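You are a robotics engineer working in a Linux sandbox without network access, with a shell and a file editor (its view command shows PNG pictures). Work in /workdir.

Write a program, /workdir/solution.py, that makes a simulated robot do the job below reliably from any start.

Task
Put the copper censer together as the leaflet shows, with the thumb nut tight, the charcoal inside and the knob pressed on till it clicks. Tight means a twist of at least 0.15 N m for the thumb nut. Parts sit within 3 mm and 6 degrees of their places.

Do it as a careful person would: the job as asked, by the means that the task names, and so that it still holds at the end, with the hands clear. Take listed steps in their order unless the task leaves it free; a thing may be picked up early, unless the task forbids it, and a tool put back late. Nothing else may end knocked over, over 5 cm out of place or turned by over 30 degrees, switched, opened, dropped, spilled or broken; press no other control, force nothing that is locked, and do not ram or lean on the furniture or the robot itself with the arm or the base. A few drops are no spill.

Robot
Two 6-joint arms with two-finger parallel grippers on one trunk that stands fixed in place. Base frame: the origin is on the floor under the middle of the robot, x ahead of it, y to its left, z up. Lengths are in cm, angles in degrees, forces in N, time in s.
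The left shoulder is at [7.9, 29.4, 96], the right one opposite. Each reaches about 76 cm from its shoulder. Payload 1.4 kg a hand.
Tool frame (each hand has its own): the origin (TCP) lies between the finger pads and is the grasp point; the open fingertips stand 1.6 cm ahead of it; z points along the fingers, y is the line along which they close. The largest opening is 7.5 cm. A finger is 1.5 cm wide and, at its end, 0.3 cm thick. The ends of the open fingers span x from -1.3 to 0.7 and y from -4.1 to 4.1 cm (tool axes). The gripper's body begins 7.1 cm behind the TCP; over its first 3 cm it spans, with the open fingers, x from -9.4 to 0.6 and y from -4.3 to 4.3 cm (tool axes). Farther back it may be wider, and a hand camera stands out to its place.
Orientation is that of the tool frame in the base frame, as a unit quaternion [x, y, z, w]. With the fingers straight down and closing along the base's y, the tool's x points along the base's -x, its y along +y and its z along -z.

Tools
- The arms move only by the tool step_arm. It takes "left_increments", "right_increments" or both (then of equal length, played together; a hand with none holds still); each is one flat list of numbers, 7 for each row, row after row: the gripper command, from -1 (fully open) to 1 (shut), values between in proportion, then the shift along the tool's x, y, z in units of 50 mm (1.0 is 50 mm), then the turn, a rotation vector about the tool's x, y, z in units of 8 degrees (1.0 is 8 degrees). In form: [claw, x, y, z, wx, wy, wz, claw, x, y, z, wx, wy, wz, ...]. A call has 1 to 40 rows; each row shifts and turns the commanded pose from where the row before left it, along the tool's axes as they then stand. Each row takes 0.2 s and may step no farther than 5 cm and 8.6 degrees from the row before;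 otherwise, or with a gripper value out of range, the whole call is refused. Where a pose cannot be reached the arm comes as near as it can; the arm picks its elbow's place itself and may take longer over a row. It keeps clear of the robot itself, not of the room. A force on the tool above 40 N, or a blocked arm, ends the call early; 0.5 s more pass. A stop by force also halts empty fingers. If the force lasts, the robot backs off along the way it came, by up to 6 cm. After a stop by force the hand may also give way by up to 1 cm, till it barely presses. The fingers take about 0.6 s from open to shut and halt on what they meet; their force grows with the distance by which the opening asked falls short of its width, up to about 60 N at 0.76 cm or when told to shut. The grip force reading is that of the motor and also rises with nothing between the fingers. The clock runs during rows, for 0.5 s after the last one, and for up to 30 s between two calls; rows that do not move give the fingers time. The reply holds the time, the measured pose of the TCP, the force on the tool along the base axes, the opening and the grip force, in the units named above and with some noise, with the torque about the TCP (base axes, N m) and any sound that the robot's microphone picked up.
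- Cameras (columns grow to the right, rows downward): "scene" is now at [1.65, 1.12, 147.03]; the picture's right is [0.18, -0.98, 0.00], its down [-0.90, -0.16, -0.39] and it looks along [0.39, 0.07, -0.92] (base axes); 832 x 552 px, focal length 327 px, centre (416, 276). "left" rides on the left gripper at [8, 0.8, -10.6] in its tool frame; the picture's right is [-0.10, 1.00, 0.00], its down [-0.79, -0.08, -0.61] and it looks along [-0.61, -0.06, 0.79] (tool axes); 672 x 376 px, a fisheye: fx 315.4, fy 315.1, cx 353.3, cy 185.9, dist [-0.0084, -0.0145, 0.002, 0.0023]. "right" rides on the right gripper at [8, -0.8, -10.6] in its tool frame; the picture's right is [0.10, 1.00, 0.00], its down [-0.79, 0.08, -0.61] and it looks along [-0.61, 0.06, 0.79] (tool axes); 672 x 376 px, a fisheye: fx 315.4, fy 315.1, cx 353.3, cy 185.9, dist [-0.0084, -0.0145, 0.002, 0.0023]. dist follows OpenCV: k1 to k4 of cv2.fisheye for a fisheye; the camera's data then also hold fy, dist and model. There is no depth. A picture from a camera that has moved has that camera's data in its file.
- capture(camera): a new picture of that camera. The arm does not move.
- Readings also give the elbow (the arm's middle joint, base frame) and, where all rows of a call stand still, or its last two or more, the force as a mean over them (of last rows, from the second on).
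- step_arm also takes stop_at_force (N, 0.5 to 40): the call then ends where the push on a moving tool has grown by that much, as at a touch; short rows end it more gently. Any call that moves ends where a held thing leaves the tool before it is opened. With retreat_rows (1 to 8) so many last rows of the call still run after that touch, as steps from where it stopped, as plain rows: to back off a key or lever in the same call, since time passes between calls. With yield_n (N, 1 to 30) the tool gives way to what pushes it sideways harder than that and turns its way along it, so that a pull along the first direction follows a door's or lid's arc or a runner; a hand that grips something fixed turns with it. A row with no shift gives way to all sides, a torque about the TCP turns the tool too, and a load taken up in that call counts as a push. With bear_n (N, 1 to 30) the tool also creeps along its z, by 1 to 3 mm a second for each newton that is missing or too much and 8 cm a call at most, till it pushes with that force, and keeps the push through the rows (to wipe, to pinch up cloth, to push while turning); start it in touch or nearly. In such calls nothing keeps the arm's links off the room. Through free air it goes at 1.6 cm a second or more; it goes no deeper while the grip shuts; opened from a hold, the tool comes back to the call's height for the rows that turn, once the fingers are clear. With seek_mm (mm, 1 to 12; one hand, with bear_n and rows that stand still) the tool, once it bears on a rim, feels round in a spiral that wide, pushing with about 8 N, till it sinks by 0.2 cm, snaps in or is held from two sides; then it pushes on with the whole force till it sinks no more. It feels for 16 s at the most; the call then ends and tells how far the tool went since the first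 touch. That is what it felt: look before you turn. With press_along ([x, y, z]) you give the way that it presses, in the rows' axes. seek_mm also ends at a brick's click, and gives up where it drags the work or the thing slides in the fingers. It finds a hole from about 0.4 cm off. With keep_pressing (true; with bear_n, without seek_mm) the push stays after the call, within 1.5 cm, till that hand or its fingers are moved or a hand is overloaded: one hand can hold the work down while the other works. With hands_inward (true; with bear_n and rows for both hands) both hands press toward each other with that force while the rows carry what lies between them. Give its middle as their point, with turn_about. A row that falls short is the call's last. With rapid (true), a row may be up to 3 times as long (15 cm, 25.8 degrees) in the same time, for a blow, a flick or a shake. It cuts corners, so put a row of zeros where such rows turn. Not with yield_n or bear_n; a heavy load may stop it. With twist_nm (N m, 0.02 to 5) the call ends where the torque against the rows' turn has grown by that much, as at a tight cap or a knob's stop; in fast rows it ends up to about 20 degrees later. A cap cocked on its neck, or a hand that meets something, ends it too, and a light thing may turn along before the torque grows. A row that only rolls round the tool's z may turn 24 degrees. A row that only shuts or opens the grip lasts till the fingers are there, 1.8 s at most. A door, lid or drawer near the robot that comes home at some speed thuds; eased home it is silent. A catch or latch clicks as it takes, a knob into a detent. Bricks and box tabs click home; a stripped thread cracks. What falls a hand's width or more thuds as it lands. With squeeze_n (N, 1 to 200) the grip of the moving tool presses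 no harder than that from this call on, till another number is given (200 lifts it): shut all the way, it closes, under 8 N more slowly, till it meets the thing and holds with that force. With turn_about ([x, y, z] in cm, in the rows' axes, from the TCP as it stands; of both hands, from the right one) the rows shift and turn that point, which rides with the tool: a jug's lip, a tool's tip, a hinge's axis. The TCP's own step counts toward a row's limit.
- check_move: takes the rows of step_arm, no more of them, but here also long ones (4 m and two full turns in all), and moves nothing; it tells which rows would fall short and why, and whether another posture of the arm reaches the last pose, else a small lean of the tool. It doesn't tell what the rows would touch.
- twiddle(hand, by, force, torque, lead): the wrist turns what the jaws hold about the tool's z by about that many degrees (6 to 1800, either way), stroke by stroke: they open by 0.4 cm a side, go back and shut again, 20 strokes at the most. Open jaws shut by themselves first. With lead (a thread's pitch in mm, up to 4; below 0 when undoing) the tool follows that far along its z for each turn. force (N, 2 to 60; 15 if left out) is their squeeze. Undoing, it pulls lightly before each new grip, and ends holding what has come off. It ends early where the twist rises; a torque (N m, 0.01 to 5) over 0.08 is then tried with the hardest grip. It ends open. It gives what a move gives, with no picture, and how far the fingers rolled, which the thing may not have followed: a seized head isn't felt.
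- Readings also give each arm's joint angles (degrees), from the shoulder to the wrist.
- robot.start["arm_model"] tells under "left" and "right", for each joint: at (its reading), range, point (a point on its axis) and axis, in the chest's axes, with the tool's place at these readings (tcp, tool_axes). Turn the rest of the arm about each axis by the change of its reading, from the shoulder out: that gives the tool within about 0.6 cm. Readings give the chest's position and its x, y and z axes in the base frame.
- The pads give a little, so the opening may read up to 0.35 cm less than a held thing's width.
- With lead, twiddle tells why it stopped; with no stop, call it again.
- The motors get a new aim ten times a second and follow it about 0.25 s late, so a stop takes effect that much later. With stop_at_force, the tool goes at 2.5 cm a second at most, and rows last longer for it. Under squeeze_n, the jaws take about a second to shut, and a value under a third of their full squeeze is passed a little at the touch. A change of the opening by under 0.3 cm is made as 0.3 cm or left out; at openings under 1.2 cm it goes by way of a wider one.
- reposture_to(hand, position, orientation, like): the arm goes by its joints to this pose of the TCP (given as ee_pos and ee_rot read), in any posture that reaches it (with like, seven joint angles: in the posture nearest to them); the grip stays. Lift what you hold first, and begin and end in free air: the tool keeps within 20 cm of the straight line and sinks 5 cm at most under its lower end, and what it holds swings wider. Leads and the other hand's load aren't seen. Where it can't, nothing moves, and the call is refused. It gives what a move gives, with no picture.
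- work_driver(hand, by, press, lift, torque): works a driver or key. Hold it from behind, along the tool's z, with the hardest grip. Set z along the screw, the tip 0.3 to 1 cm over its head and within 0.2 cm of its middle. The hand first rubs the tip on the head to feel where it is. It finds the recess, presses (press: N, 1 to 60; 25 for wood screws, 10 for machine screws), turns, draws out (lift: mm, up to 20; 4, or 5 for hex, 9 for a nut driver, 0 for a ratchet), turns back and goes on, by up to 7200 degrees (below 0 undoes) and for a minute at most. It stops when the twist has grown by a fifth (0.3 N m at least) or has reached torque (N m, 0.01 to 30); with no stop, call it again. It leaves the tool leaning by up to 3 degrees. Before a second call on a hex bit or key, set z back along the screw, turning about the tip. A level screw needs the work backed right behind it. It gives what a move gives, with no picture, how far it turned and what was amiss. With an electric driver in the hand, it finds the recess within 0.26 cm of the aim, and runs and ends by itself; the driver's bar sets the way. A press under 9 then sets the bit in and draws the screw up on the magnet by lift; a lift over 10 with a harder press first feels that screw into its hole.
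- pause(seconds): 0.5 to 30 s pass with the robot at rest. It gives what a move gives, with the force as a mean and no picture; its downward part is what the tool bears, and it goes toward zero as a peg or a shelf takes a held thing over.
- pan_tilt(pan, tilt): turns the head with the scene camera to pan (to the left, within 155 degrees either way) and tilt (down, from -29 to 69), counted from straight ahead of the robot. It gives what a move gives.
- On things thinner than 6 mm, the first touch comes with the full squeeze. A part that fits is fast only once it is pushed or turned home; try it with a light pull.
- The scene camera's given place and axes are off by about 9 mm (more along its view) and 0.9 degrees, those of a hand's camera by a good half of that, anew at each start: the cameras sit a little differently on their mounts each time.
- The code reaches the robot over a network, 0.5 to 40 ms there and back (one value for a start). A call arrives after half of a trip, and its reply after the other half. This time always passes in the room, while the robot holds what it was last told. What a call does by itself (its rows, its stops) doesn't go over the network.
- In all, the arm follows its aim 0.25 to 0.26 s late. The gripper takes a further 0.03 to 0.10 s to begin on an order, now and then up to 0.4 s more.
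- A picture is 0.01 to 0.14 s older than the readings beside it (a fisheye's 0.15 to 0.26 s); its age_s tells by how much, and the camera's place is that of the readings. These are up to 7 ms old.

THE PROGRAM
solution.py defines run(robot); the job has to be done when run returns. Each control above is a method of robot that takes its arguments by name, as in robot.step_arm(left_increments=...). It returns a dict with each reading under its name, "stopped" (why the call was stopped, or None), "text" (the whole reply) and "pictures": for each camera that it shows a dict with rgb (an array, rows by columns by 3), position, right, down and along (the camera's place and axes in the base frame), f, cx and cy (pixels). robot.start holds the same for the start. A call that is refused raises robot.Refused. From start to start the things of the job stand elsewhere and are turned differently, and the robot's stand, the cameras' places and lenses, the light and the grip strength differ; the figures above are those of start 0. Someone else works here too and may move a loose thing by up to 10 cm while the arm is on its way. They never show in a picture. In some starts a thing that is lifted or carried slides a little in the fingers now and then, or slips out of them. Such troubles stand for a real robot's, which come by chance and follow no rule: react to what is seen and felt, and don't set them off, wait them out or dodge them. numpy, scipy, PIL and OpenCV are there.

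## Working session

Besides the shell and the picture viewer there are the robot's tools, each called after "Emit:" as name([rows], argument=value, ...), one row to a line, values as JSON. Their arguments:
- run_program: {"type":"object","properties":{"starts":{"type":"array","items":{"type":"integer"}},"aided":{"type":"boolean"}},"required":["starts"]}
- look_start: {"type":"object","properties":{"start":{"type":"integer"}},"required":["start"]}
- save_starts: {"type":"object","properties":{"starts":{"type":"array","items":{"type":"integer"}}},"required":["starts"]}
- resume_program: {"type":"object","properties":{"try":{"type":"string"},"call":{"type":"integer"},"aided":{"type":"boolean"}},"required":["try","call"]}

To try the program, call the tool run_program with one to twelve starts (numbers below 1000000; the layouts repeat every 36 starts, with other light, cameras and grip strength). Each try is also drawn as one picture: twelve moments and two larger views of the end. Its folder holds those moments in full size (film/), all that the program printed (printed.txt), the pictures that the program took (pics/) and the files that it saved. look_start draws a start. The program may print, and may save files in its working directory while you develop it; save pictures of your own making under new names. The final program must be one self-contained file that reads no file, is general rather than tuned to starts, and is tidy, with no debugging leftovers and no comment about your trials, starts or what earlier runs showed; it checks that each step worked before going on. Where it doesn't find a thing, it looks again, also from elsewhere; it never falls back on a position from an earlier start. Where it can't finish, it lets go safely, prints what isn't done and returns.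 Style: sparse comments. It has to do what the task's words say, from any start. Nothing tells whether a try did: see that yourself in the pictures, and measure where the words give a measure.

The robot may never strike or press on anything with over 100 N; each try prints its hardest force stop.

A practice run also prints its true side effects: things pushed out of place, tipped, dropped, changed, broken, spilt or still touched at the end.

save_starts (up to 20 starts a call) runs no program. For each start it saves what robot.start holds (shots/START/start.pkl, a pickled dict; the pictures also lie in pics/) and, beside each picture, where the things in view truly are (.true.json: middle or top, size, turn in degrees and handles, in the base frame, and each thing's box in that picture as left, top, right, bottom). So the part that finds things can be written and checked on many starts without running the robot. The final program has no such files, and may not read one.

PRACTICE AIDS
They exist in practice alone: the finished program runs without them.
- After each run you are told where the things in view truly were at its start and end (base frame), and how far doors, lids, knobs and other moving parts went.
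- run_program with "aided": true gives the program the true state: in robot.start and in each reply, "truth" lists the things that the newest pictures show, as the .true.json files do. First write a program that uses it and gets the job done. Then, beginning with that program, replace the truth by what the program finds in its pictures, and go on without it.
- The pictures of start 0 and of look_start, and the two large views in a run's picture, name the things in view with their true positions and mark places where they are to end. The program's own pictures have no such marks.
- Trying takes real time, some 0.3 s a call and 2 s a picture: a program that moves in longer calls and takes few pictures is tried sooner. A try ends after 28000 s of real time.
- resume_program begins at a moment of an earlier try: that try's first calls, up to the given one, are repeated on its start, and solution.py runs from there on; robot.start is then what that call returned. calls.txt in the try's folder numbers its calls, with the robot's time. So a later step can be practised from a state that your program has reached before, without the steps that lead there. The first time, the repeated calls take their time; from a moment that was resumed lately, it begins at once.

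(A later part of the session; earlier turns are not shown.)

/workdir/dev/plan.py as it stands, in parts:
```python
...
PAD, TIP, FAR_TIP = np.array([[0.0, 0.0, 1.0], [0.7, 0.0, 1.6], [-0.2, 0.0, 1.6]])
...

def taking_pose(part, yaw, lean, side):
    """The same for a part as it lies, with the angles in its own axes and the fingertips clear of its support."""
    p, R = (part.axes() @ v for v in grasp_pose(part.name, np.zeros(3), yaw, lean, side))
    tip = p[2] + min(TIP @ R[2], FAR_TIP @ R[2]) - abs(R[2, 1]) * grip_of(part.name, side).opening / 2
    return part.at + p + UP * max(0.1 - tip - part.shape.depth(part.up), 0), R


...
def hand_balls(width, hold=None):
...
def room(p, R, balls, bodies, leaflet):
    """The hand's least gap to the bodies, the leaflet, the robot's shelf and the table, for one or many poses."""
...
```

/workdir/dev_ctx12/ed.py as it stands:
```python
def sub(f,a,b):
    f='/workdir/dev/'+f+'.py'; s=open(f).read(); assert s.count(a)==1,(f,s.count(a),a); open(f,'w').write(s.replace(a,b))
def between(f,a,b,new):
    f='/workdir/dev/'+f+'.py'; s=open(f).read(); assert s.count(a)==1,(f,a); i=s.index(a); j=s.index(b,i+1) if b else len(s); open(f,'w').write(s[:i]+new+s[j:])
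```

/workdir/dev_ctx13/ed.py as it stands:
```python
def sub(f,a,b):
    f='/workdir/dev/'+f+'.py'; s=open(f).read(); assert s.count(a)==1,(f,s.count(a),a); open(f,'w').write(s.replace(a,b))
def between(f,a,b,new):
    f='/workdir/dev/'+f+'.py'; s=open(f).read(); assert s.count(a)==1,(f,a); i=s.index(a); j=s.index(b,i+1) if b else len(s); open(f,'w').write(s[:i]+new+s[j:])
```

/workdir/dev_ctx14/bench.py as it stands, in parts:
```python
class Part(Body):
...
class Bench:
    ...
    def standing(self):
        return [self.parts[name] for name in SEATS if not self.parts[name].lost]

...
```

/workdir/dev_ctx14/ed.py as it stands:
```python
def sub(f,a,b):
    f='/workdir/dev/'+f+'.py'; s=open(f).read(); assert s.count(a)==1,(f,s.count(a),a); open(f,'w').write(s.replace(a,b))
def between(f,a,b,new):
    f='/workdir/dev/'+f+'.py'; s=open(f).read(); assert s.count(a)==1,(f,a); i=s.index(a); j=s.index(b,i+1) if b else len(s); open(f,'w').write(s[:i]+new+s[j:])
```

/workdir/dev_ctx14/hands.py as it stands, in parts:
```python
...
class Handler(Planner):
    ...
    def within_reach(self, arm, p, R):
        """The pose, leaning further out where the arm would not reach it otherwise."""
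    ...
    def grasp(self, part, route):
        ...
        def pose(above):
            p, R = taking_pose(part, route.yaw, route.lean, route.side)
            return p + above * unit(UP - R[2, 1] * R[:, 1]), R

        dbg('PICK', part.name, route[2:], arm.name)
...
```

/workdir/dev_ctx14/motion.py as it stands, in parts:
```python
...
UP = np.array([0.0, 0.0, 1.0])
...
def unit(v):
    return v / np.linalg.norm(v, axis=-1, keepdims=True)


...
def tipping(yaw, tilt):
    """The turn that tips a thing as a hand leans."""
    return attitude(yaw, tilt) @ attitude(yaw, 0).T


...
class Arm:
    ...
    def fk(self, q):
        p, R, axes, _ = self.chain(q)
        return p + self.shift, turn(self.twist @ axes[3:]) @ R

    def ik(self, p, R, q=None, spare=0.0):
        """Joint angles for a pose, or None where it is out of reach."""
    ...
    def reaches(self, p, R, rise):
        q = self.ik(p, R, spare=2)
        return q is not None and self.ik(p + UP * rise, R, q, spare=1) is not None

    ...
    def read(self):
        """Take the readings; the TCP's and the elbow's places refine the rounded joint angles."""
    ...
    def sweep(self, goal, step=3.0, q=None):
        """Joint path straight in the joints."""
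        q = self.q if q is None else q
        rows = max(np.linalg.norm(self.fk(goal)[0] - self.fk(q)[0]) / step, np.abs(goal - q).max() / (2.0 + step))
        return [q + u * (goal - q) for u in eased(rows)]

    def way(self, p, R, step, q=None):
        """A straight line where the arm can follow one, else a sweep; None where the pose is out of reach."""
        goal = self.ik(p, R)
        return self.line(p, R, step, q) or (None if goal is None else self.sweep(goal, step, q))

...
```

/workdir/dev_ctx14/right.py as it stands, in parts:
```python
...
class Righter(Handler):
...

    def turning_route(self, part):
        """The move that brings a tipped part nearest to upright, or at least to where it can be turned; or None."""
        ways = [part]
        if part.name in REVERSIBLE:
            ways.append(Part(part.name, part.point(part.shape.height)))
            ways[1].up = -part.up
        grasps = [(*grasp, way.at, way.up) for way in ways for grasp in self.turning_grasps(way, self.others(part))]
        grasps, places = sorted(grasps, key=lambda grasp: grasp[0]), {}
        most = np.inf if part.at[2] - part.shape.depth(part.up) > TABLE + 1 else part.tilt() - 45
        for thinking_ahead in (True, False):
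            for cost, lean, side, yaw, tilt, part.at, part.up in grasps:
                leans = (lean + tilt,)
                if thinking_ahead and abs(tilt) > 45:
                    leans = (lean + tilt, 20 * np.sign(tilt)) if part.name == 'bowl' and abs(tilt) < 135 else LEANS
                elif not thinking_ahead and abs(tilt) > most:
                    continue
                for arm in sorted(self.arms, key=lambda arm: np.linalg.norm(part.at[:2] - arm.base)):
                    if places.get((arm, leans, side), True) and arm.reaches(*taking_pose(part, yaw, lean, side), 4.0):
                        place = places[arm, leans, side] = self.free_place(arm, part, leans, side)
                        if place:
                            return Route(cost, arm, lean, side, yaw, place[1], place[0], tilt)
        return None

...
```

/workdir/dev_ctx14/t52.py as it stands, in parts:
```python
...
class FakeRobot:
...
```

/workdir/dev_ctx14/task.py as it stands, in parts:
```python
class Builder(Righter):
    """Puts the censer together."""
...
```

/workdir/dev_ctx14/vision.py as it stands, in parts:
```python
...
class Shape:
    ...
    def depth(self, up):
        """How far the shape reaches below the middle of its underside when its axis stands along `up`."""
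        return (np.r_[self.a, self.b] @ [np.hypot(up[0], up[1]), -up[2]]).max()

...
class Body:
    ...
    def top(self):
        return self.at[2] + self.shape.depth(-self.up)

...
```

```bash
cd /workdir; cat dev/motion.py
```

```text
from collections import namedtuple

import numpy as np
import cv2
from scipy.spatial.transform import Rotation

TABLE, FULL_OPEN = 74.0, 7.5
UP = np.array([0.0, 0.0, 1.0])

# The joints that move, the play that friction leaves in each, and how far each gives under a load.
MOVING = [0, 1, 3, 4, 5, 6]
PLAY = np.array([0.45, 0.038, 0.037, 0.95, 0.85, 0.85])
GIVE = np.array([0, 0.009, 0.005, 0.02, 0.03, 0.03])


def turn(v):
    return cv2.Rodrigues(np.asarray(v, float))[0]


def turn_of(R):
    return Rotation.from_matrix(R).as_rotvec()


def unit(v):
    return v / np.linalg.norm(v, axis=-1, keepdims=True)


def eased(rows):
    """Shares of a move, one for each row, slow at both ends."""
    n = int(1.4 * rows) + 1
    u = np.arange(1, n + 1) / n
    return 0.25 * u + 0.75 * u * u * (3 - 2 * u)


def attitude(yaw, lean, bank=0.0):
    """Fingers down, then leaning by `lean` degrees toward the heading `yaw`."""
    R = Rotation.from_euler('ZXY', [yaw, bank, -lean], degrees=True).as_matrix()
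    return R @ np.diag([-1.0, 1.0, -1.0])


def tipping(yaw, tilt):
    """The turn that tips a thing as a hand leans."""
    return attitude(yaw, tilt) @ attitude(yaw, 0).T


class Trouble(Exception):
    pass


# A fit that breaks down on a poor picture is treated like any other trouble.
SETBACKS = (Trouble, ValueError, cv2.error)


class Arm:
    """One arm. Poses are true ones, as far as its camera tells; moves make up for the play in each joint."""

    def __init__(self, link, name):
        self.link, self.name = link, name
        model = link.state['arm_model'][name]
        chest = np.array(link.state['chest position'], float)
        self.zero = np.array(model['at'])[MOVING]
        self.limits = np.array(model['range'])[MOVING]
        self.points = np.array(model['point'])[MOVING] + chest
        self.axes = unit(np.array(model['axis'])[MOVING])
        self.tcp = np.array(model['tcp']) + chest
        self.tool = Rotation.from_matrix(np.array(model['tool_axes']).T).as_matrix()
        self.base = self.points[0, :2]
        self.side = 1 if self.base[1] > 0 else -1
        self.claw = -1.0
        self.shift, self.twist = np.zeros(3), np.zeros(3)
        self.sag, self.stiffness, self.weight = np.zeros(6), np.ones(6), 0.0
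        self.doubt = np.diag(np.r_[[0.5] * 3, [0.05] * 3] ** 2)
        self.load = self.hold = self.hold_seen = self.route = self.mount = self.grey = self.view = None
        self.read()
        self.aim, self.seen_from = self.q.copy(), self.p

    def chain(self, q):
        """The tool's pose as the motors tell it, with each joint's axis and a point on that."""
        R, t, axes, points = np.eye(3), np.zeros(3), [], []
        for a, p, d in zip(self.axes, self.points, np.radians(q - self.zero)):
            axes.append(R @ a)
            points.append(R @ p + t)
            Q = turn(a * d)
            t, R = t + R @ (p - Q @ p), R @ Q
        return R @ self.tcp + t, R @ self.tool, np.array(axes), np.array(points)

    def jacobian(self, q):
        p, R, axes, points = self.chain(q)
        return p + self.shift, turn(self.twist @ axes[3:]) @ R, np.vstack([np.cross(axes, p - points).T, axes.T])

    def fk(self, q):
        p, R, axes, _ = self.chain(q)
        return p + self.shift, turn(self.twist @ axes[3:]) @ R

    def ik(self, p, R, q=None, spare=0.0):
        """Joint angles for a pose, or None where it is out of reach."""
        q = np.array([-self.side * self.heading(p), 25, 90, 55, 90, 0] if q is None else q, float)
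        weight = np.array([1, 1, 1, 20, 20, 20.0])
        low, high = self.limits[:, 0] + 2 + spare, self.limits[:, 1] - 2 - spare
        low[1:3] = -21 + spare, 24 + 6 * spare
        for _ in range(25):
            p0, R0, J = self.jacobian(q)
            e, J = np.r_[p - p0, turn_of(R @ R0.T)] * weight, J * weight[:, None]
            if np.abs(e).max() < 2e-3:
                return q
            d = np.degrees(np.linalg.solve(J.T @ J + 0.05 * np.eye(6), J.T @ e))
            q = np.clip(q + d * min(1, 25 / np.abs(d).max()), low, high)
        return None

    def reaches(self, p, R, rise):
        q = self.ik(p, R, spare=2)
        return q is not None and self.ik(p + UP * rise, R, q, spare=1) is not None

    def heading(self, p):
        return np.degrees(np.arctan2(p[1] - self.base[1], p[0] - self.base[0]))

    def read(self):
        """Take the readings; the TCP's and the elbow's places refine the rounded joint angles."""
        s, n = self.link.state, self.name
        q = np.array(s[n + '_joint angles'])[MOVING]
        p, R, axes, points = self.chain(q)
        elbow = np.zeros((3, 6))
        elbow[:, :2] = np.cross(axes[:2], points[2] - points[:2]).T
        read = Rotation.from_quat(s[n + '_ee_rot']).as_matrix()
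        A = np.vstack([np.cross(axes, p - points).T / 0.01, axes.T / 7e-4, elbow / 0.015, np.eye(6) / 5e-4])
        b = np.r_[(s[n + '_ee_pos'] - p) / 0.01, turn_of(read @ R.T) / 7e-4,
                  (s[n + '_elbow'] - points[2]) / 0.015, np.zeros(6)]
        self.q = q + np.degrees(np.linalg.lstsq(A, b, rcond=None)[0])
        self.p, self.R = self.fk(self.q)
        self.width = s[n + '_gripper_width']

    def correct(self, shift, twist):
        self.shift = self.shift + shift
        self.twist = self.twist + np.linalg.solve(self.chain(self.q)[2][3:].T, twist)
        self.p, self.R = self.fk(self.q)

    def spot(self, point):
        """Where a point that is given in tool axes stands."""
        return self.p + self.R @ point

    def held(self):
        return self.hold.moved(self.R, self.p)

    def play(self, aims, **options):
        """Send a list of joint aims as rows."""
        for i in range(0, len(aims), 40):
            rows, (p0, R0) = [], self.chain(self.aim)[:2]
            for q in aims[i:i + 40]:
                p, R = self.chain(q)[:2]
                rows += [self.claw, *(R0.T @ (p - p0) / 5), *(np.degrees(turn_of(R0.T @ R)) / 8)]
                p0, R0 = p, R
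            options[self.name + '_increments'] = [float(v) for v in rows]
            reply = self.link.call('step_arm', **options)
            stopped, short = reply['stopped'], any('out of reach' in key for key in reply)
            self.aim = self.q.copy() if stopped else self.q + self.sag if short else q
            self.check_load('left the tool' in (stopped or ''))
            if stopped or short:
                raise Trouble(stopped or f'the {self.name} arm fell short of its aim')

    def check_load(self, lost=False):
        if self.load and (lost or self.width < 0.5 * GRIPS[self.load.name].width):
            self.load.at[:2] = self.held().at[:2]
            name, self.load, self.hold = self.load.name, None, None
            self.bear(0)
            raise Trouble(f'the {NAMES[name]} slipped out of the fingers')

    def bear(self, weight):
        self.sag = self.sag + GIVE * self.jacobian(self.q)[2][2] * (weight - self.weight)
        self.weight = weight

    def usual_play(self, q):
        """Each joint's play; at the shoulder and the elbow it grows with the load that they bear."""
        p, _, _, points = self.chain(q)
        play = PLAY.copy()
        play[1:3] *= np.maximum(np.linalg.norm((p - points[1:3])[:, :2], axis=1), 18) * (1 + self.weight / 30)
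        return play

    def follow(self, path, free=True, force=0.0):
        """Run through a joint path, leading each joint by its play in the way that it goes; press down with `force`."""
        start, begun, path = self.q.copy(), self.p, np.array(path)
        idle = np.abs(path - start).max(0) < 0.15
        lead = self.aim - start - self.sag + GIVE * self.jacobian(start)[2][2] * force
        anchor, aims = start.copy(), []
        for q in path:
            going, play = np.abs(q - anchor) > 0.06, self.usual_play(q) * self.stiffness
            wanted = np.where(going, np.sign(q - anchor) * play, np.clip(lead, -play, play))
            lead = lead + np.clip(wanted * ~idle - lead, -2.5, 2.5)
            anchor = np.where(going, q, anchor)
            aims.append(np.where(idle, start, q) + self.sag + lead - GIVE * self.jacobian(q)[2][2] * force)
        self.play(self.in_steps(aims + aims[-1:]))
        if free:
            late = path[-1] - (path[-4] if len(path) > 3 else start)
            driven = ~idle & (np.abs(late) > 0.15) & (np.sign(late) == np.sign(lead))
            off = self.aim - self.q - self.sag
            slid = idle & (np.abs(self.q - start) > 0.3)
            miss = np.where(driven, path[-1] - self.q, off - np.clip(off, -1.3 * play, 1.3 * play) * ~slid)
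            share = np.where(driven, np.clip(np.linalg.norm(self.p - begun) / 15, 0.2, 0.7), 0.7)
            self.sag = self.sag + (0.7 + share) / 2 * miss
            self.stiffness = np.clip(self.stiffness * (1 + np.sign(lead) * (0.7 - share) / 2 * miss / play), 0.6, 1.5)

    def in_steps(self, aims):
        out, last = [], self.aim
        for q in aims:
            (p0, R0), (p1, R1) = self.fk(last), self.fk(q)
            n = int(max(np.linalg.norm(p1 - p0) / 4.5, np.degrees(np.linalg.norm(turn_of(R0.T @ R1))) / 8)) + 1
            out += [last + (q - last) * (k + 1) / n for k in range(n)]
            last = q
        return out

    def line(self, p, R, step, q=None):
        """Joint path along a straight line, eased at both ends; None where part of it is out of reach."""
        q = self.q if q is None else q
        p0, R0 = self.fk(q)
        w = turn_of(R @ R0.T)
        path = []
        for u in eased(max(np.linalg.norm(p - p0) / step, np.degrees(np.linalg.norm(w)) / (2.0 + step))):
            q = self.ik(p0 + u * (p - p0), turn(u * w) @ R0, q)
            if q is None:
                return None
            path.append(q)
        return path

    def sweep(self, goal, step=3.0, q=None):
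        """Joint path straight in the joints."""
        q = self.q if q is None else q
        rows = max(np.linalg.norm(self.fk(goal)[0] - self.fk(q)[0]) / step, np.abs(goal - q).max() / (2.0 + step))
        return [q + u * (goal - q) for u in eased(rows)]

    def way(self, p, R, step, q=None):
        """A straight line where the arm can follow one, else a sweep; None where the pose is out of reach."""
        goal = self.ik(p, R)
        return self.line(p, R, step, q) or (None if goal is None else self.sweep(goal, step, q))

    def orbit(self, centre, roll, p, R, rise=0.0, step=8):
        """Joint path that turns the pose (p, R) about an upright axis till the hand's roll is about `roll`."""
        path, q, angle = [], self.q, self.roll() - roll
        off, askew = self.p - p, turn_of(self.R @ R.T)
        for u in eased(abs(angle) / step):
            Q, fade = turn(np.radians(angle) * u * UP), max(1 - 2 * u, 0)
            q = self.ik(centre + Q @ (p + fade * off - centre) + UP * rise * u, Q @ turn(fade * askew) @ R, q)
            if q is None:
                break
            path.append(q)
        if not path:
            raise Trouble(f'the {self.name} arm has no room to turn')
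        return path

    def roll(self):
        """The last joint's angle, clockwise as the hand looks."""
        return self.q[5] * np.sign(self.axes[5] @ self.tool[:, 2])

    def yaw(self):
        return np.degrees(np.arctan2(-self.R[0, 1], self.R[1, 1]))

    def go(self, p, R, step=1.5, free=True):
        path = self.way(p, R, step)
        if path is None:
            raise Trouble(f'the {self.name} arm cannot reach {np.round(p, 1)}')
        self.follow(path, free)

    def turns_to(self, point, goal):
        """The turns of the shoulder and the wrist alone that bring a point of the tool (tool axes) to `goal`."""
        q = self.q.copy()
        for _ in range(4):
            p, R, J = self.jacobian(q)
            J = J[:3] + np.cross(J[3:].T, R @ point).T
            q[[1, 3, 4]] += np.degrees(np.linalg.solve(J[:, [1, 3, 4]], goal - p - R @ point))
        return q - self.q

    def nudge(self, point, goal, within=0.05, tries=6):
        """Set the wrist so that the shoulder alone will lower a point to `goal`. A run-up makes joints stop truly."""
        for _ in range(tries):
            need = self.turns_to(point, goal) * [0, 0, 0, 1, 1, 0]
            need *= np.abs(need) > np.degrees(within / 24)
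            if not need.any():
                return
            back = np.where(np.abs(need) < 1.5, need - 2.0 * (need != 0), 0)
            rows = int(np.abs(need - back).max() / 0.7) + 1
            self.follow([self.q + back * u for u in (0.5, 1, 1) if back.any()]
                        + [self.q + back + (need - back) * min(k / rows, 1) for k in range(1, rows + 2)])
            dbg('      nudge', need[3:5], '->', self.turns_to(point, goal)[3:5], 'stiff', self.stiffness[3:5])

    def dip(self, point, z, force=4.0, free=False):
        """Take a point to the level z by the shoulder alone, on an arc that the other joints' play cannot spoil."""
        way = np.sign(self.spot(point)[2] - z)
        for first in (True, False, False, False, False):
            lever = -self.jacobian(self.q)[2][2, 1]
            left = way * np.degrees((self.spot(point)[2] - z) / lever)
            beyond = way * (self.aim - self.q - self.sag)[1] - self.usual_play(self.q)[1] * self.stiffness[1]
            spare = force * lever * GIVE[1] - beyond
            if left < 0.2 or spare < 0.15:
                break
            if first:
                rows = int(left / 0.45) + 2
                self.follow([self.q + way * left * (k + 1) / rows * np.eye(6)[1] for k in range(rows)], free)
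            else:
                self.play([self.aim + way * min(left + 0.2, spare, 0.7) * np.eye(6)[1]] * 2)
            dbg('      dip', (self.p + self.R @ point)[2] - z, 'aim-q', (self.aim - self.q)[1], 'sag', self.sag[1], 'play', self.usual_play(self.q)[1] * self.stiffness[1])

    def place(self, point, goal, within, level):
        """Bring a point to `goal` in free air, to `within` sideways and to `level` in height."""
        for _ in range(6):
            miss = self.spot(point) - goal
            if abs(miss[2]) > level:
                self.nudge(point, goal, 2 * within, 1)
                self.dip(point, goal[2], free=True)
            elif np.linalg.norm(miss[:2]) > within:
                self.nudge(point, goal + UP * miss[2], 0.7 * within, 2)

    def stir(self, small, large, turns=2):
        """Lead the wrist round a spiral from `small` to `large` degrees, and back to where it began."""
        u = np.arange(1, 6 * turns + 1) / (6 * turns)
        angle = 2 * np.pi * (turns * u + large)
        aims = np.tile(self.aim, (len(u) + 2, 1))
        aims[:-2, 3:5] += (small + (large - small) * u[:, None]) * np.c_[np.cos(angle), np.sin(angle)]
        self.play(list(aims))

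    def push(self, way, rows=2):
        """Move the aim by `way`, whatever the arm does: it gives way, so this sets how hard it presses."""
        step = np.degrees(np.linalg.solve(self.jacobian(self.q)[2], np.r_[way, 0, 0, 0]))
        self.play([self.aim + step * (k + 1) / rows for k in range(rows)])

    def press(self, point, force):
        """Push straight down with a point of the tool: each joint's aim leads by what its share of the force needs."""
        _, R, J = self.jacobian(self.q)
        lever = -(J[:3] + np.cross(J[3:].T, R @ point).T)[2]
        load = GIVE * lever * force
        goal = self.q + self.sag + load + np.clip(load, -self.usual_play(self.q), self.usual_play(self.q))
        self.play([self.aim + u * (goal - self.aim) for u in eased(max(np.abs(goal - self.aim).max(), 2))])

    def rest(self):
        """Wait till the arm has stopped creeping."""
        for _ in range(4):
            before = self.p
            self.link.call('pause', seconds=0.5)
            self.check_load()
            if np.linalg.norm(self.p - before) < 0.06:
                break

    def grip(self, width, squeeze=200, rows=2):
        self.claw = float(np.clip(1 - 2 * width / FULL_OPEN, -1, 1))
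        self.play([self.aim] * rows, squeeze_n=squeeze)


class Link:
    """The robot, with its newest readings."""

    def __init__(self, robot):
        self.robot, self.state, self.arms, self.heard = robot, robot.start, [], ''
        self.arms = [Arm(self, 'left'), Arm(self, 'right')]

    def call(self, control, **arguments):
        try:
            reply = getattr(self.robot, control)(**arguments)
        except self.robot.Refused as refusal:
            raise Trouble(f'{control} was refused: {refusal}') from refusal
        self.heard += str(reply.get('heard', ''))
        if 'left_ee_pos' in reply:
            self.state = reply
            for arm in self.arms:
                arm.read()
        return reply
```

```bash
cd /workdir; cat > dev/t69.py <<'EOF'
__name__='x'; exec(open('/workdir/dev/t52.py').read())
run='055_start365'
log=pickle.load(open(f'/workdir/runs/{run}/log.pkl','rb'))
B=Builder(FakeRobot(365)); l=log[29]; k=l['look']; B.bounds=(32.5, (-34.34, 27.74), (62.5, -30.25, 13.75))
B.parts={n:Part(n,at,fitted=n in('stem','dish')) for n,(at,up) in k['bodies'].items()}
for n,(at,up) in k['bodies'].items(): B.parts[n].up=up
part=B.parts['bowl']; part.at=np.array([35.1,-29.07,75.13]); part.up=tipping(-2,43)@UP; part.fallen=True
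arm=B.arms[1]; arm.q=l['arms']['right']['q']; arm.shift=np.array([0.17,0.16,0.54]); arm.twist=np.radians([-6.39,0.46,-1.97]); arm.p,arm.R=arm.fk(arm.q)
print('q',arm.q,'limits',arm.limits.T)
route=B.turning_route(part); print(route[2:])
for lean,yaw in ((16,135),(22,120)):
    p,R=taking_pose(part,yaw,lean,-1); clear=part.top()-(p+R@PAD)[2]+0.8
    h=p+(clear+3.5)*unit(UP-R[2,1]*R[:,1]); print('grasp',p,arm.ik(p,R,spare=2),'hover',h,arm.ik(h,R),arm.ik(h,R,arm.q,spare=1),arm.ik(h,R,spare=1), 'z',R[:,2])
    p2,R2=B.within_reach(arm,h,R); print('  within',R2[:,2],arm.ik(p2,R2))
    balls=hand_balls(7.5)
    for z in np.arange(86.6,107,2):
        st,en=np.r_[arm.p[:2],z],np.r_[p2[:2],max(z,p2[2])]
        rise=arm.way(*B.within_reach(arm,st,arm.R),2.0); over=arm.ik(*B.within_reach(arm,en,R2))
        m=None
        if over is not None and rise:
            ps,Rs=(np.array(v) for v in zip(*map(arm.fk,arm.sweep(over,1.0,rise[-1])))); m=room(ps,Rs,balls,B.standing(),B.bounds[2]).min()
        print('   ',z,rise is not None,over,m)
EOF
python3 dev/t69.py
```

```text
q [ -2.12   3.26 128.43  37.6   89.19   1.82] limits [[-148.  -88.    2.  -88.    2. -118.]
 [ 173.  118.  175.   88.  178.  118.]]
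(10, -1, 135, np.float64(23.512587451285956), array([ 50.84, -10.5 ,  74.  ]), 0)
grasp [ 34.35 -25.84  81.08] None hover [ 32.98 -27.29  86.94] None None None z [ 0.41  0.04 -0.91]
  within [ 0.41  0.04 -0.91] None
    86.6 True None None
    88.6 True None None
    90.6 True None None
    92.6 True None None
    94.6 True None None
    96.6 True None None
    98.6 True None None
    100.6 True None None
    102.6 True None None
    104.6 True None None
    106.6 True None None
grasp [ 34.89 -26.94  81.58] [   8.52    1.75  149.16   11.43   80.65 -109.9 ] hover [ 32.82 -28.26  86.7 ] [   5.37  -13.17  147.04   28.95   79.38 -112.82] [   5.37  -13.17  147.04   28.95   79.38 -112.82] [   5.37  -13.17  147.04   28.95   79.38 -112.82] z [ 0.38  0.21 -0.9 ]
  within [ 0.38  0.21 -0.9 ] [   5.37  -13.17  147.04   28.95   79.38 -112.82]
    86.6 True [   5.37  -13.17  147.04   28.95   79.38 -112.82] 1.3517115967391304
    88.6 True [   5.37  -15.7   143.98   34.55   79.38 -112.82] 3.270929391776187
    90.6 True [   5.37  -17.75  140.48   40.1    79.38 -112.82] 5.276826992277785
    92.6 True [   5.37  -19.24  136.71   45.36   79.38 -112.82] 7.08185679697146
    94.6 True [   5.37  -20.23  132.71   50.34   79.38 -112.82] 8.313145834516954
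    96.6 True [   5.37  -20.76  128.48   55.11   79.38 -112.82] 9.76709532483596
    98.6 True [   5.37  -20.9   124.02   59.71   79.38 -112.82] 11.368449883664733
    100.6 True [   5.37  -20.67  119.32   64.18   79.38 -112.82] 13.068683059697577
    102.6 True [   5.37  -20.1   114.38   68.55   79.38 -112.82] 14.836952562778663
    104.6 True [   5.37  -19.22  109.18   72.87   79.38 -112.82] 16.28647877589141
    106.6 True [   5.37  -18.02  103.67   77.18   79.38 -112.82] 17.67101212208573
```

```bash
cd /workdir; python3 - <<'EOF'
exec(open('/workdir/dev/ed.py').read())
sub('plan','''def taking_pose(part, yaw, lean, side):
''','''def taking_pose(part, yaw, lean, side, above=0.0):
''')
sub('plan','''    return part.at + p + UP * max(0.1 - tip - part.shape.depth(part.up), 0), R
''','''    p = part.at + p + UP * max(0.1 - tip - part.shape.depth(part.up), 0)
    return p + above * unit(UP - R[2, 1] * R[:, 1]), R
''')
sub('hands','''            p, R = taking_pose(part, route.yaw, route.lean, route.side)
            return p + above * unit(UP - R[2, 1] * R[:, 1]), R
''','''            return taking_pose(part, route.yaw, route.lean, route.side, above)
''')
sub('right','''                    if places.get((arm, leans, side), True) and arm.reaches(*taking_pose(part, yaw, lean, side), 4.0):
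''','''                    if places.get((arm, leans, side), True) and self.can_take(arm, part, yaw, lean, side):
''')
sub('right','''    def turning_route(self, part):''','''    def can_take(self, arm, part, *way):
        """Tell whether the arm reaches a grasp, and also the pose from which it comes down to that."""
        return arm.reaches(*taking_pose(part, *way), 4.0) and \\
            arm.ik(*self.within_reach(arm, *taking_pose(part, *way, 7.0)), spare=1) is not None

    def turning_route(self, part):''')
EOF
cat >> dev/t69.py <<'EOF'
import time
rng=np.random.default_rng(0); bad=0; none=0; t=time.time()
for i in range(40):
    part.at=np.array([35.1,-29.07,75.13])+np.r_[rng.normal(0,.6,2),0]; part.up=tipping(rng.uniform(-20,20) if i<20 else rng.uniform(0,360),43)@UP
    r=B.turning_route(part)
    if not r: none+=1; continue
    p,R=taking_pose(part,r.yaw,r.lean,r.side); clear=part.top()-(p+R@PAD)[2]+0.8
    bad+=r.arm.ik(*B.within_reach(r.arm,*taking_pose(part,r.yaw,r.lean,r.side,clear+3.5))) is None
print('none',none,'hover unreachable',bad,time.time()-t)
EOF
python3 dev/t69.py | sed -n '2p;$p'; python3 dev/t52.py | cut -c1-200 | grep -i "route\|None"
```

```text
 [ 173.  118.  175.   88.  178.  118.]]
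none 0 hover unreachable 0 13.840553045272827
Route(cost=np.float64(228.73683556927978), arm=<__main__.Arm object at 0x7fb5e3589940>, lean=-178, side=0, yaw=0, end_yaw=np.float64(52.57927835242319), end=array([39.33, 25.66, 74.  ]), tilt=180)
Route(cost=np.float64(123.78645142228433), arm=<__main__.Arm object at 0x7fb5e3331e50>, lean=-98, side=0, yaw=0, end_yaw=np.float64(-75.28006538791867), end=array([ 39.16, -24.31,  74.  ]), tilt=90)
Route(cost=np.float64(101.90457512093148), arm=<__main__.Arm object at 0x7fb5e3332710>, lean=-94, side=0, yaw=0, end_yaw=np.float64(-1.515741281249249), end=array([45.69, 28.96, 74.  ]), tilt=90)
Route(cost=np.float64(101.81639015845334), arm=<__main__.Arm object at 0x7fb5e3332210>, lean=86, side=0, yaw=0, end_yaw=np.float64(-1.515741281249249), end=array([45.69, 28.96, 74.  ]), tilt=-90)
```

```bash
cd /workdir; python3 final.py; python3 dev/lint.py; cp solution.py final_v4.py; diff final_v3.py final_v4.py
```

```text
2183 lines; longest 120
undefined names set()
self attrs undefined set()
unused set()
caught unused locals {'base', 'z'}
unused consts set()
1154c1154
< def taking_pose(part, yaw, lean, side):
---
> def taking_pose(part, yaw, lean, side, above=0.0):
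1158c1158,1159
<     return part.at + p + UP * max(0.1 - tip - part.shape.depth(part.up), 0), R
---
>     p = part.at + p + UP * max(0.1 - tip - part.shape.depth(part.up), 0)
>     return p + above * unit(UP - R[2, 1] * R[:, 1]), R
1516,1517c1517
<             p, R = taking_pose(part, route.yaw, route.lean, route.side)
<             return p + above * unit(UP - R[2, 1] * R[:, 1]), R
---
>             return taking_pose(part, route.yaw, route.lean, route.side, above)
1729a1730,1734
>     def can_take(self, arm, part, *way):
>         """Tell whether the arm reaches a grasp, and also the pose from which it comes down to that."""
>         return arm.reaches(*taking_pose(part, *way), 4.0) and \
>             arm.ik(*self.within_reach(arm, *taking_pose(part, *way, 7.0)), spare=1) is not None
> 
1747c1752
<                     if places.get((arm, leans, side), True) and arm.reaches(*taking_pose(part, yaw, lean, side), 4.0):
---
>                     if places.get((arm, leans, side), True) and self.can_take(arm, part, yaw, lean, side):
```

Emit:
run_program(starts=[379,380,381,382,383,384,385,386,387,388,389,390])

```text
start 379: the program ran to its end; ended at 1177 s after 614 calls; force stops 0; side effects: none; picture: runs/056_start379/film.png
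truly, at the start (base frame, cm): onyx censer foot middle [52.5, -8.2, 78.7], turned 16.0 degrees; turned stem middle [42.1, -10.0, 76.0], turned -168.0 degrees; brass ash dish middle [34.2, 10.2, 74.6], turned 166.0 degrees; copper bowl middle [43.5, 25.8, 76.5], turned -133.0 degrees; iron fire pan middle [42.9, -26.7, 75.6], turned -112.0 degrees; charcoal disc middle [36.1, -35.8, 74.6], turned 44.0 degrees; pierced lid middle [53.2, -26.6, 77.2], turned -1.0 degrees; thumb nut middle [52.6, 2.2, 74.7], turned -75.0 degrees; wooden knob middle [52.8, 7.6, 75.2], turned -164.0 degrees; leaflet middle [71.2, 7.7, 87.3], turned -89.0 degrees
truly, at the end (base frame, cm): onyx censer foot middle [37.8, -2.6, 78.7], turned 165.0 degrees; copper bowl middle [37.8, -2.6, 83.2], turned -32.0 degrees; iron fire pan middle [37.8, -2.5, 84.1], turned -80.0 degrees; charcoal disc middle [37.8, -2.6, 85.8], turned 96.0 degrees; pierced lid middle [37.7, -2.6, 88.3], turned 36.0 degrees; wooden knob middle [37.7, -2.6, 91.9], turned 171.0 degrees
Looking again: the foot is not where it was.
Looking again: the bowl slipped out of the fingers.
Looking again: the thumb nut slipped out of the fingers.
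The censer is put together.

start 380: the program ran to its end; ended at 988 s after 525 calls; force stops 0; side effects: none; picture: runs/056_start380/film.png
truly, at the start (base frame, cm): onyx censer foot middle [53.2, 22.7, 78.7], turned 111.0 degrees; turned stem middle [45.2, -9.0, 76.0], turned 131.0 degrees; brass ash dish middle [39.7, 25.6, 74.6], turned -76.0 degrees; copper bowl middle [49.4, 3.5, 76.5], turned -131.0 degrees; iron fire pan middle [37.5, -25.5, 75.6], turned -109.0 degrees; charcoal disc middle [41.5, -15.9, 74.6], turned 166.0 degrees; pierced lid middle [52.2, -20.2, 77.2], turned -95.0 degrees; thumb nut middle [50.5, -29.3, 74.7], turned -29.0 degrees; wooden knob middle [41.2, 18.7, 75.2], turned -173.0 degrees
truly, at the end (base frame, cm): onyx censer foot middle [39.7, 3.0, 78.7], turned -162.0 degrees; copper bowl middle [39.7, 3.0, 83.2], turned -25.0 degrees; charcoal disc middle [39.6, 3.0, 85.8], turned -161.0 degrees; pierced lid middle [39.8, 3.1, 88.3], turned -63.0 degrees; wooden knob middle [39.8, 3.1, 91.9], turned 166.0 degrees
Looking again: the thumb nut is not where it was.
The censer is put together.

start 381: the program ran to its end; ended at 940 s after 507 calls; force stops 0; side effects: none; picture: runs/056_start381/film.png
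truly, at the start (base frame, cm): onyx censer foot middle [48.0, -12.1, 78.7], turned -137.0 degrees; turned stem middle [42.6, 15.9, 76.0], turned 96.0 degrees; brass ash dish middle [37.9, 4.5, 74.6], turned 64.0 degrees; copper bowl middle [51.5, 4.1, 76.5], turned -97.0 degrees; iron fire pan middle [39.3, -29.8, 75.6], turned -168.0 degrees; charcoal disc middle [47.6, -44.5, 74.6], turned -174.0 degrees; pierced lid middle [56.4, -28.1, 77.2], turned -89.0 degrees; thumb nut middle [48.0, -26.7, 74.7], turned 25.0 degrees; wooden knob middle [58.4, 14.4, 75.2], turned 101.0 degrees
truly, at the end (base frame, cm): onyx censer foot middle [39.2, -8.4, 78.7], turned -11.0 degrees; turned stem middle [39.3, -8.4, 78.4], turned -179.0 degrees; copper bowl middle [39.2, -8.4, 83.2], turned -2.0 degrees; iron fire pan middle [39.3, -8.3, 84.1], turned -136.0 degrees; charcoal disc middle [39.3, -8.4, 85.8], turned -118.0 degrees; pierced lid middle [39.2, -8.4, 88.3], turned -58.0 degrees; wooden knob middle [39.2, -8.4, 91.9], turned 69.0 degrees
The censer is put together.

start 382: the program ran to its end; ended at 1006 s after 537 calls; force stops 0; side effects: none; picture: runs/056_start382/film.png
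truly, at the start (base frame, cm): onyx censer foot middle [47.4, -9.1, 78.7], turned -96.0 degrees; turned stem middle [33.3, 18.6, 76.0], turned -122.0 degrees; brass ash dish middle [44.6, 17.2, 74.6], turned -146.0 degrees; copper bowl middle [33.1, -16.6, 76.5], turned -178.0 degrees; iron fire pan middle [31.9, -28.9, 75.6], turned -73.0 degrees; charcoal disc middle [47.5, -36.9, 74.6], turned 13.0 degrees; pierced lid middle [47.5, -26.1, 77.2], turned 130.0 degrees; thumb nut middle [30.4, -39.4, 74.7], turned -81.0 degrees; wooden knob middle [44.5, 1.2, 75.2], turned 176.0 degrees; leaflet middle [66.9, -6.4, 87.3], turned -89.0 degrees
truly, at the end (base frame, cm): onyx censer foot middle [41.8, -2.0, 78.7], turned -177.0 degrees; turned stem middle [41.8, -2.0, 78.4], turned 128.0 degrees; brass ash dish middle [41.8, -2.0, 81.0], turned 100.0 degrees; copper bowl middle [41.8, -2.1, 83.2], turned 104.0 degrees; iron fire pan middle [41.8, -2.0, 84.1], turned -60.0 degrees; pierced lid middle [41.8, -2.1, 88.3], turned 162.0 degrees; thumb nut middle [41.8, -2.0, 83.2], turned -141.0 degrees; wooden knob middle [41.8, -2.1, 91.9], turned 154.0 degrees
Looking again: the foot is not where it was.
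The censer is put together.

start 383: the program ran to its end; ended at 933 s after 501 calls; force stops 0; side effects: none; picture: runs/056_start383/film.png
truly, at the start (base frame, cm): onyx censer foot middle [47.9, 3.9, 78.7], turned 67.0 degrees; turned stem middle [37.2, 35.0, 76.0], turned -50.0 degrees; brass ash dish middle [44.3, 23.8, 74.6], turned 73.0 degrees; copper bowl middle [56.9, 23.9, 76.5], turned 171.0 degrees; iron fire pan middle [42.9, -24.0, 75.6], turned -103.0 degrees; charcoal disc middle [53.6, -22.2, 74.6], turned 130.0 degrees; pierced lid middle [49.3, -12.4, 77.2], turned -87.0 degrees; thumb nut middle [54.6, 15.1, 74.7], turned -96.0 degrees; wooden knob middle [53.4, 34.3, 75.2], turned -144.0 degrees
truly, at the end (base frame, cm): onyx censer foot middle [38.1, 3.8, 78.7], turned -25.0 degrees; copper bowl middle [38.1, 3.8, 83.2], turned 47.0 degrees; iron fire pan middle [38.1, 3.8, 84.1], turned -65.0 degrees; charcoal disc middle [38.0, 3.9, 85.8], turned -154.0 degrees; pierced lid middle [38.0, 3.9, 88.3], turned -60.0 degrees; wooden knob middle [38.0, 3.9, 91.9], turned 171.0 degrees
Looking again: the stem is not where it was.
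The censer is put together.

start 384: the program ran to its end; ended at 1066 s after 564 calls; force stops 0; side effects: none; picture: runs/056_start384/film.png
truly, at the start (base frame, cm): onyx censer foot middle [46.5, 0.6, 78.7], turned 80.0 degrees; turned stem middle [53.3, -13.6, 76.0], turned 19.0 degrees; brass ash dish middle [50.9, 25.3, 74.6], turned 166.0 degrees; copper bowl middle [57.0, 13.8, 76.5], turned -87.0 degrees; iron fire pan middle [44.1, -25.4, 75.6], turned -71.0 degrees; charcoal disc middle [67.7, -34.3, 74.6], turned 24.0 degrees; pierced lid middle [59.4, -23.0, 77.2], turned -88.0 degrees; thumb nut middle [60.3, 0.3, 74.7], turned 141.0 degrees; wooden knob middle [43.9, 19.4, 75.2], turned -133.0 degrees
truly, at the end (base frame, cm): onyx censer foot middle [45.1, 4.5, 78.7], turned -130.0 degrees; turned stem middle [45.0, 4.5, 78.4], turned -172.0 degrees; copper bowl middle [45.1, 4.5, 83.2], turned 40.0 degrees; iron fire pan middle [45.1, 4.6, 84.1], turned -36.0 degrees; charcoal disc middle [45.0, 4.6, 85.8], turned 82.0 degrees; pierced lid middle [45.2, 4.6, 88.3], turned -55.0 degrees; wooden knob middle [45.2, 4.6, 91.9], turned -149.0 degrees
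The censer is put together.

start 385: the program ran to its end; ended at 925 s after 476 calls; force stops 0; side effects: none; picture: runs/056_start385/film.png
truly, at the start (base frame, cm): onyx censer foot middle [46.6, 6.5, 78.7], turned -90.0 degrees; turned stem middle [29.2, 28.7, 76.0], turned -21.0 degrees; brass ash dish middle [29.0, 14.0, 74.6], turned 51.0 degrees; copper bowl middle [47.4, 32.5, 76.5], turned 93.0 degrees; iron fire pan middle [32.6, -15.4, 75.6], turned -129.0 degrees; charcoal disc middle [47.2, -10.6, 74.6], turned 15.0 degrees; pierced lid middle [44.4, 19.5, 77.2], turned -97.0 degrees; thumb nut middle [37.5, 9.3, 74.7], turned 0.0 degrees; wooden knob middle [31.7, 22.5, 75.2], turned 130.0 degrees; leaflet middle [63.4, 3.1, 87.3], turned -90.0 degrees
truly, at the end (base frame, cm): onyx censer foot middle [37.1, -0.9, 78.7], turned 11.0 degrees; copper bowl middle [37.2, -0.9, 83.2], turned 162.0 degrees; iron fire pan middle [37.2, -0.8, 84.1], turned -115.0 degrees; charcoal disc middle [37.1, -0.9, 85.8], turned 32.0 degrees; pierced lid middle [37.3, -1.0, 88.3], turned -126.0 degrees; wooden knob middle [37.3, -1.0, 91.9], turned 102.0 degrees
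The censer is put together.

start 386: the program ran to its end; ended at 988 s after 563 calls; force stops 0; side effects: none; picture: runs/056_start386/film.png
truly, at the start (base frame, cm): onyx censer foot middle [49.7, -4.4, 78.7], turned -4.0 degrees; turned stem middle [41.3, -15.5, 76.0], turned 49.0 degrees; brass ash dish middle [45.6, 17.8, 74.6], turned 20.0 degrees; copper bowl middle [59.2, 10.2, 76.5], turned -77.0 degrees; iron fire pan middle [50.1, -27.0, 75.6], turned -142.0 degrees; charcoal disc middle [40.6, -24.1, 74.6], turned -65.0 degrees; pierced lid middle [61.2, -26.9, 77.2], turned -94.0 degrees; thumb nut middle [62.8, -13.5, 74.7], turned -72.0 degrees; wooden knob middle [39.9, 0.9, 75.2], turned 81.0 degrees
truly, at the end (base frame, cm): onyx censer foot middle [43.5, -7.7, 78.7], turned 114.0 degrees; turned stem middle [43.6, -7.7, 78.4], turned 176.0 degrees; brass ash dish middle [43.5, -7.7, 81.0], turned 110.0 degrees; copper bowl middle [43.5, -7.7, 83.2], turned 14.0 degrees; pierced lid middle [43.5, -7.6, 88.3], turned -67.0 degrees; thumb nut middle [43.5, -7.7, 83.2], turned 20.0 degrees; wooden knob middle [43.5, -7.6, 91.9], turned 72.0 degrees
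The censer is put together.

start 387: the program ran to its end; ended at 873 s after 474 calls; force stops 0; side effects: none; picture: runs/056_start387/film.png
truly, at the start (base frame, cm): onyx censer foot middle [54.0, 9.5, 78.7], turned 67.0 degrees; turned stem middle [57.4, 27.8, 76.0], turned -129.0 degrees; brass ash dish middle [54.4, 45.9, 74.6], turned -10.0 degrees; copper bowl middle [35.4, 26.9, 76.5], turned 50.0 degrees; iron fire pan middle [37.3, 3.6, 75.6], turned 130.0 degrees; charcoal disc middle [45.4, -4.4, 74.6], turned 66.0 degrees; pierced lid middle [55.9, -5.2, 77.2], turned 99.0 degrees; thumb nut middle [35.8, 11.7, 74.7], turned 34.0 degrees; wooden knob middle [48.6, 22.9, 75.2], turned 96.0 degrees
truly, at the end (base frame, cm): onyx censer foot middle [44.5, 35.2, 78.7], turned -127.0 degrees; turned stem middle [44.5, 35.2, 78.4], turned 19.0 degrees; brass ash dish middle [44.5, 35.2, 81.0], turned 118.0 degrees; copper bowl middle [44.5, 35.2, 83.2], turned -161.0 degrees; charcoal disc middle [44.5, 35.2, 85.8], turned 87.0 degrees; pierced lid middle [44.6, 35.2, 88.3], turned 151.0 degrees; wooden knob middle [44.6, 35.2, 91.9], turned 113.0 degrees
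The censer is put together.

start 388: the program ran to its end; ended at 1560 s after 593 calls; force stops 0; side effects: none; picture: runs/056_start388/film.png
truly, at the start (base frame, cm): onyx censer foot middle [45.5, 3.0, 78.7], turned -117.0 degrees; turned stem middle [48.8, 30.7, 76.0], turned -23.0 degrees; brass ash dish middle [47.4, 22.5, 74.6], turned -171.0 degrees; copper bowl middle [58.8, 23.7, 76.5], turned -112.0 degrees; iron fire pan middle [62.2, 1.7, 75.6], turned 126.0 degrees; charcoal disc middle [54.8, -9.6, 74.6], turned 105.0 degrees; pierced lid middle [48.1, -20.8, 77.2], turned -179.0 degrees; thumb nut middle [48.1, 16.2, 74.7], turned -87.0 degrees; wooden knob middle [61.8, 8.7, 75.2], turned -139.0 degrees
truly, at the end (base frame, cm): onyx censer foot middle [50.7, 2.0, 78.7], turned 178.0 degrees; turned stem middle [50.7, 2.0, 78.4], turned -122.0 degrees; brass ash dish middle [50.7, 2.0, 81.0], turned 111.0 degrees; copper bowl middle [50.7, 2.0, 83.2], turned 153.0 degrees; iron fire pan middle [62.2, 1.7, 75.6], turned 126.0 degrees; charcoal disc middle [54.8, -9.6, 74.6], turned 105.0 degrees; pierced lid middle [48.1, -20.8, 77.2], turned -179.0 degrees; thumb nut middle [50.7, 2.0, 83.2], turned 147.0 degrees; wooden knob middle [61.8, 8.7, 75.2], turned -139.0 degrees
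Looking again: the fingers missed the thumb nut.
Looking again: the thumb nut is not where it was.
Looking again: the thumb nut is not where it was.
Looking again: the fingers missed the thumb nut.
Looking again: the fingers missed the thumb nut.
Looking again: the fingers missed the thumb nut.
Looking again: the left arm cannot reach [50.2  2.7 85.2].
Looking again: the left arm has no room to turn.
Looking again: the left arm cannot reach [51.   2.8 85.2].
Stopped: the left arm cannot reach [50.9  2.6 85.2].
Not done: screw the thumb nut on tight; stand the fire pan in the bowl; lay the charcoal on the pan; put the lid on; press the knob on.

start 389: the program ran to its end; ended at 947 s after 504 calls; force stops 0; side effects: none; picture: runs/056_start389/film.png
truly, at the start (base frame, cm): onyx censer foot middle [46.9, -4.2, 78.7], turned -161.0 degrees; turned stem middle [69.4, 20.5, 76.0], turned -108.0 degrees; brass ash dish middle [41.6, 23.7, 74.6], turned -125.0 degrees; copper bowl middle [56.5, 16.2, 76.5], turned 11.0 degrees; iron fire pan middle [59.0, -10.5, 75.6], turned -15.0 degrees; charcoal disc middle [51.5, -15.6, 74.6], turned -42.0 degrees; pierced lid middle [51.2, -26.2, 77.2], turned -175.0 degrees; thumb nut middle [40.0, -26.5, 74.7], turned 46.0 degrees; wooden knob middle [41.0, 11.0, 75.2], turned -64.0 degrees
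truly, at the end (base frame, cm): onyx censer foot middle [43.9, -5.1, 78.7], turned -12.0 degrees; turned stem middle [43.9, -5.1, 78.4], turned 19.0 degrees; brass ash dish middle [43.9, -5.1, 81.0], turned -12.0 degrees; copper bowl middle [43.9, -5.1, 83.2], turned 130.0 degrees; iron fire pan middle [43.9, -5.1, 84.1], turned -2.0 degrees; pierced lid middle [43.9, -5.1, 88.3], turned -146.0 degrees; thumb nut middle [43.9, -5.1, 83.2], turned 159.0 degrees; wooden knob middle [43.9, -5.1, 91.9], turned -80.0 degrees
The censer is put together.

start 390: the program ran to its end; ended at 994 s after 533 calls; force stops 0; side effects: none; picture: runs/056_start390/film.png
truly, at the start (base frame, cm): onyx censer foot middle [56.1, -13.2, 78.7], turned 95.0 degrees; turned stem middle [39.7, 0.9, 76.0], turned 135.0 degrees; brass ash dish middle [36.8, 15.8, 74.6], turned -95.0 degrees; copper bowl middle [55.3, 4.8, 76.5], turned 97.0 degrees; iron fire pan middle [36.2, -34.5, 75.6], turned -29.0 degrees; charcoal disc middle [42.6, -16.0, 74.6], turned 89.0 degrees; pierced lid middle [55.5, -28.4, 77.2], turned 67.0 degrees; thumb nut middle [32.9, -5.9, 74.7], turned -180.0 degrees; wooden knob middle [46.3, -2.1, 75.2], turned -139.0 degrees
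truly, at the end (base frame, cm): onyx censer foot middle [43.8, -28.5, 78.7], turned 169.0 degrees; turned stem middle [43.8, -28.4, 78.4], turned -173.0 degrees; brass ash dish middle [43.8, -28.5, 81.0], turned -59.0 degrees; copper bowl middle [43.8, -28.4, 83.2], turned 130.0 degrees; iron fire pan middle [43.8, -28.4, 84.1], turned -105.0 degrees; charcoal disc middle [43.7, -28.4, 85.8], turned 70.0 degrees; pierced lid middle [43.7, -28.4, 88.3], turned 92.0 degrees; thumb nut middle [43.8, -28.5, 83.2], turned -174.0 degrees; wooden knob middle [43.7, -28.4, 91.9], turned -169.0 degrees
The censer is put together.
```

```bash
cd /workdir; ls runs/056_start388/pics/*.png | xargs -n1 basename | sed 's/.png//' | sort -n | tr '\n' ' '; grep -n pan_tilt runs/056_start388/calls.txt | tr '\n' ';'
```

```text
000_left 000_right 000_scene 005_scene 009_left 015_right 021_left 024_left 028_left 033_left 037_left 040_left 046_left 053_left 060_left 064_left 067_left 071_left 078_left 082_left 085_left 091_left 100_left 108_left 112_left 115_left 118_left 123_left 128_left 131_left 137_left 145_left 153_left 157_left 160_left 163_left 171_left 174_left 178_left 189_left 194_left 212_left 232_left 245_scene 247_scene 250_left 254_left 258_left 278_left 295_left 302_scene 304_scene 307_left 311_right 316_left 320_right 324_left 329_right 333_left 338_left 342_left 360_left 376_left 388_left 395_scene 397_scene 400_left 403_left 408_left 412_left 422_scene 424_scene 427_left 432_right 436_left 442_right 446_left 450_right 454_left 458_left 462_left 471_scene 473_scene 476_left 479_left 483_left 495_left 508_left 525_scene 527_scene 530_left 534_right 538_left 542_right 546_left 552_right 556_left 560_left 567_scene 569_scene 572_left 575_left 580_left 591_scene 593_scene 596_left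 600_right 604_left 609_right 614_left 619_right 623_left 626_left 633_scene 635_scene 638_left 641_left 3:3 9.8 s pan_tilt;209:209 373.6 s pan_tilt;211:211 375.4 s pan_tilt;261:261 535.6 s pan_tilt;263:263 537.6 s pan_tilt;348:348 806.3 s pan_tilt;350:350 818.0 s pan_tilt;374:374 896.2 s pan_tilt;376:376 898.3 s pan_tilt;421:421 1050.4 s pan_tilt;423:423 1052.3 s pan_tilt;473:473 1174.7 s pan_tilt;475:475 1176.6 s pan_tilt;514:514 1306.5 s pan_tilt;516:516 1308.4 s pan_tilt;538:538 1373.5 s pan_tilt;540:540 1375.5 s pan_tilt;579:579 1508.0 s pan_tilt;581:581 1509.9 s pan_tilt;
```

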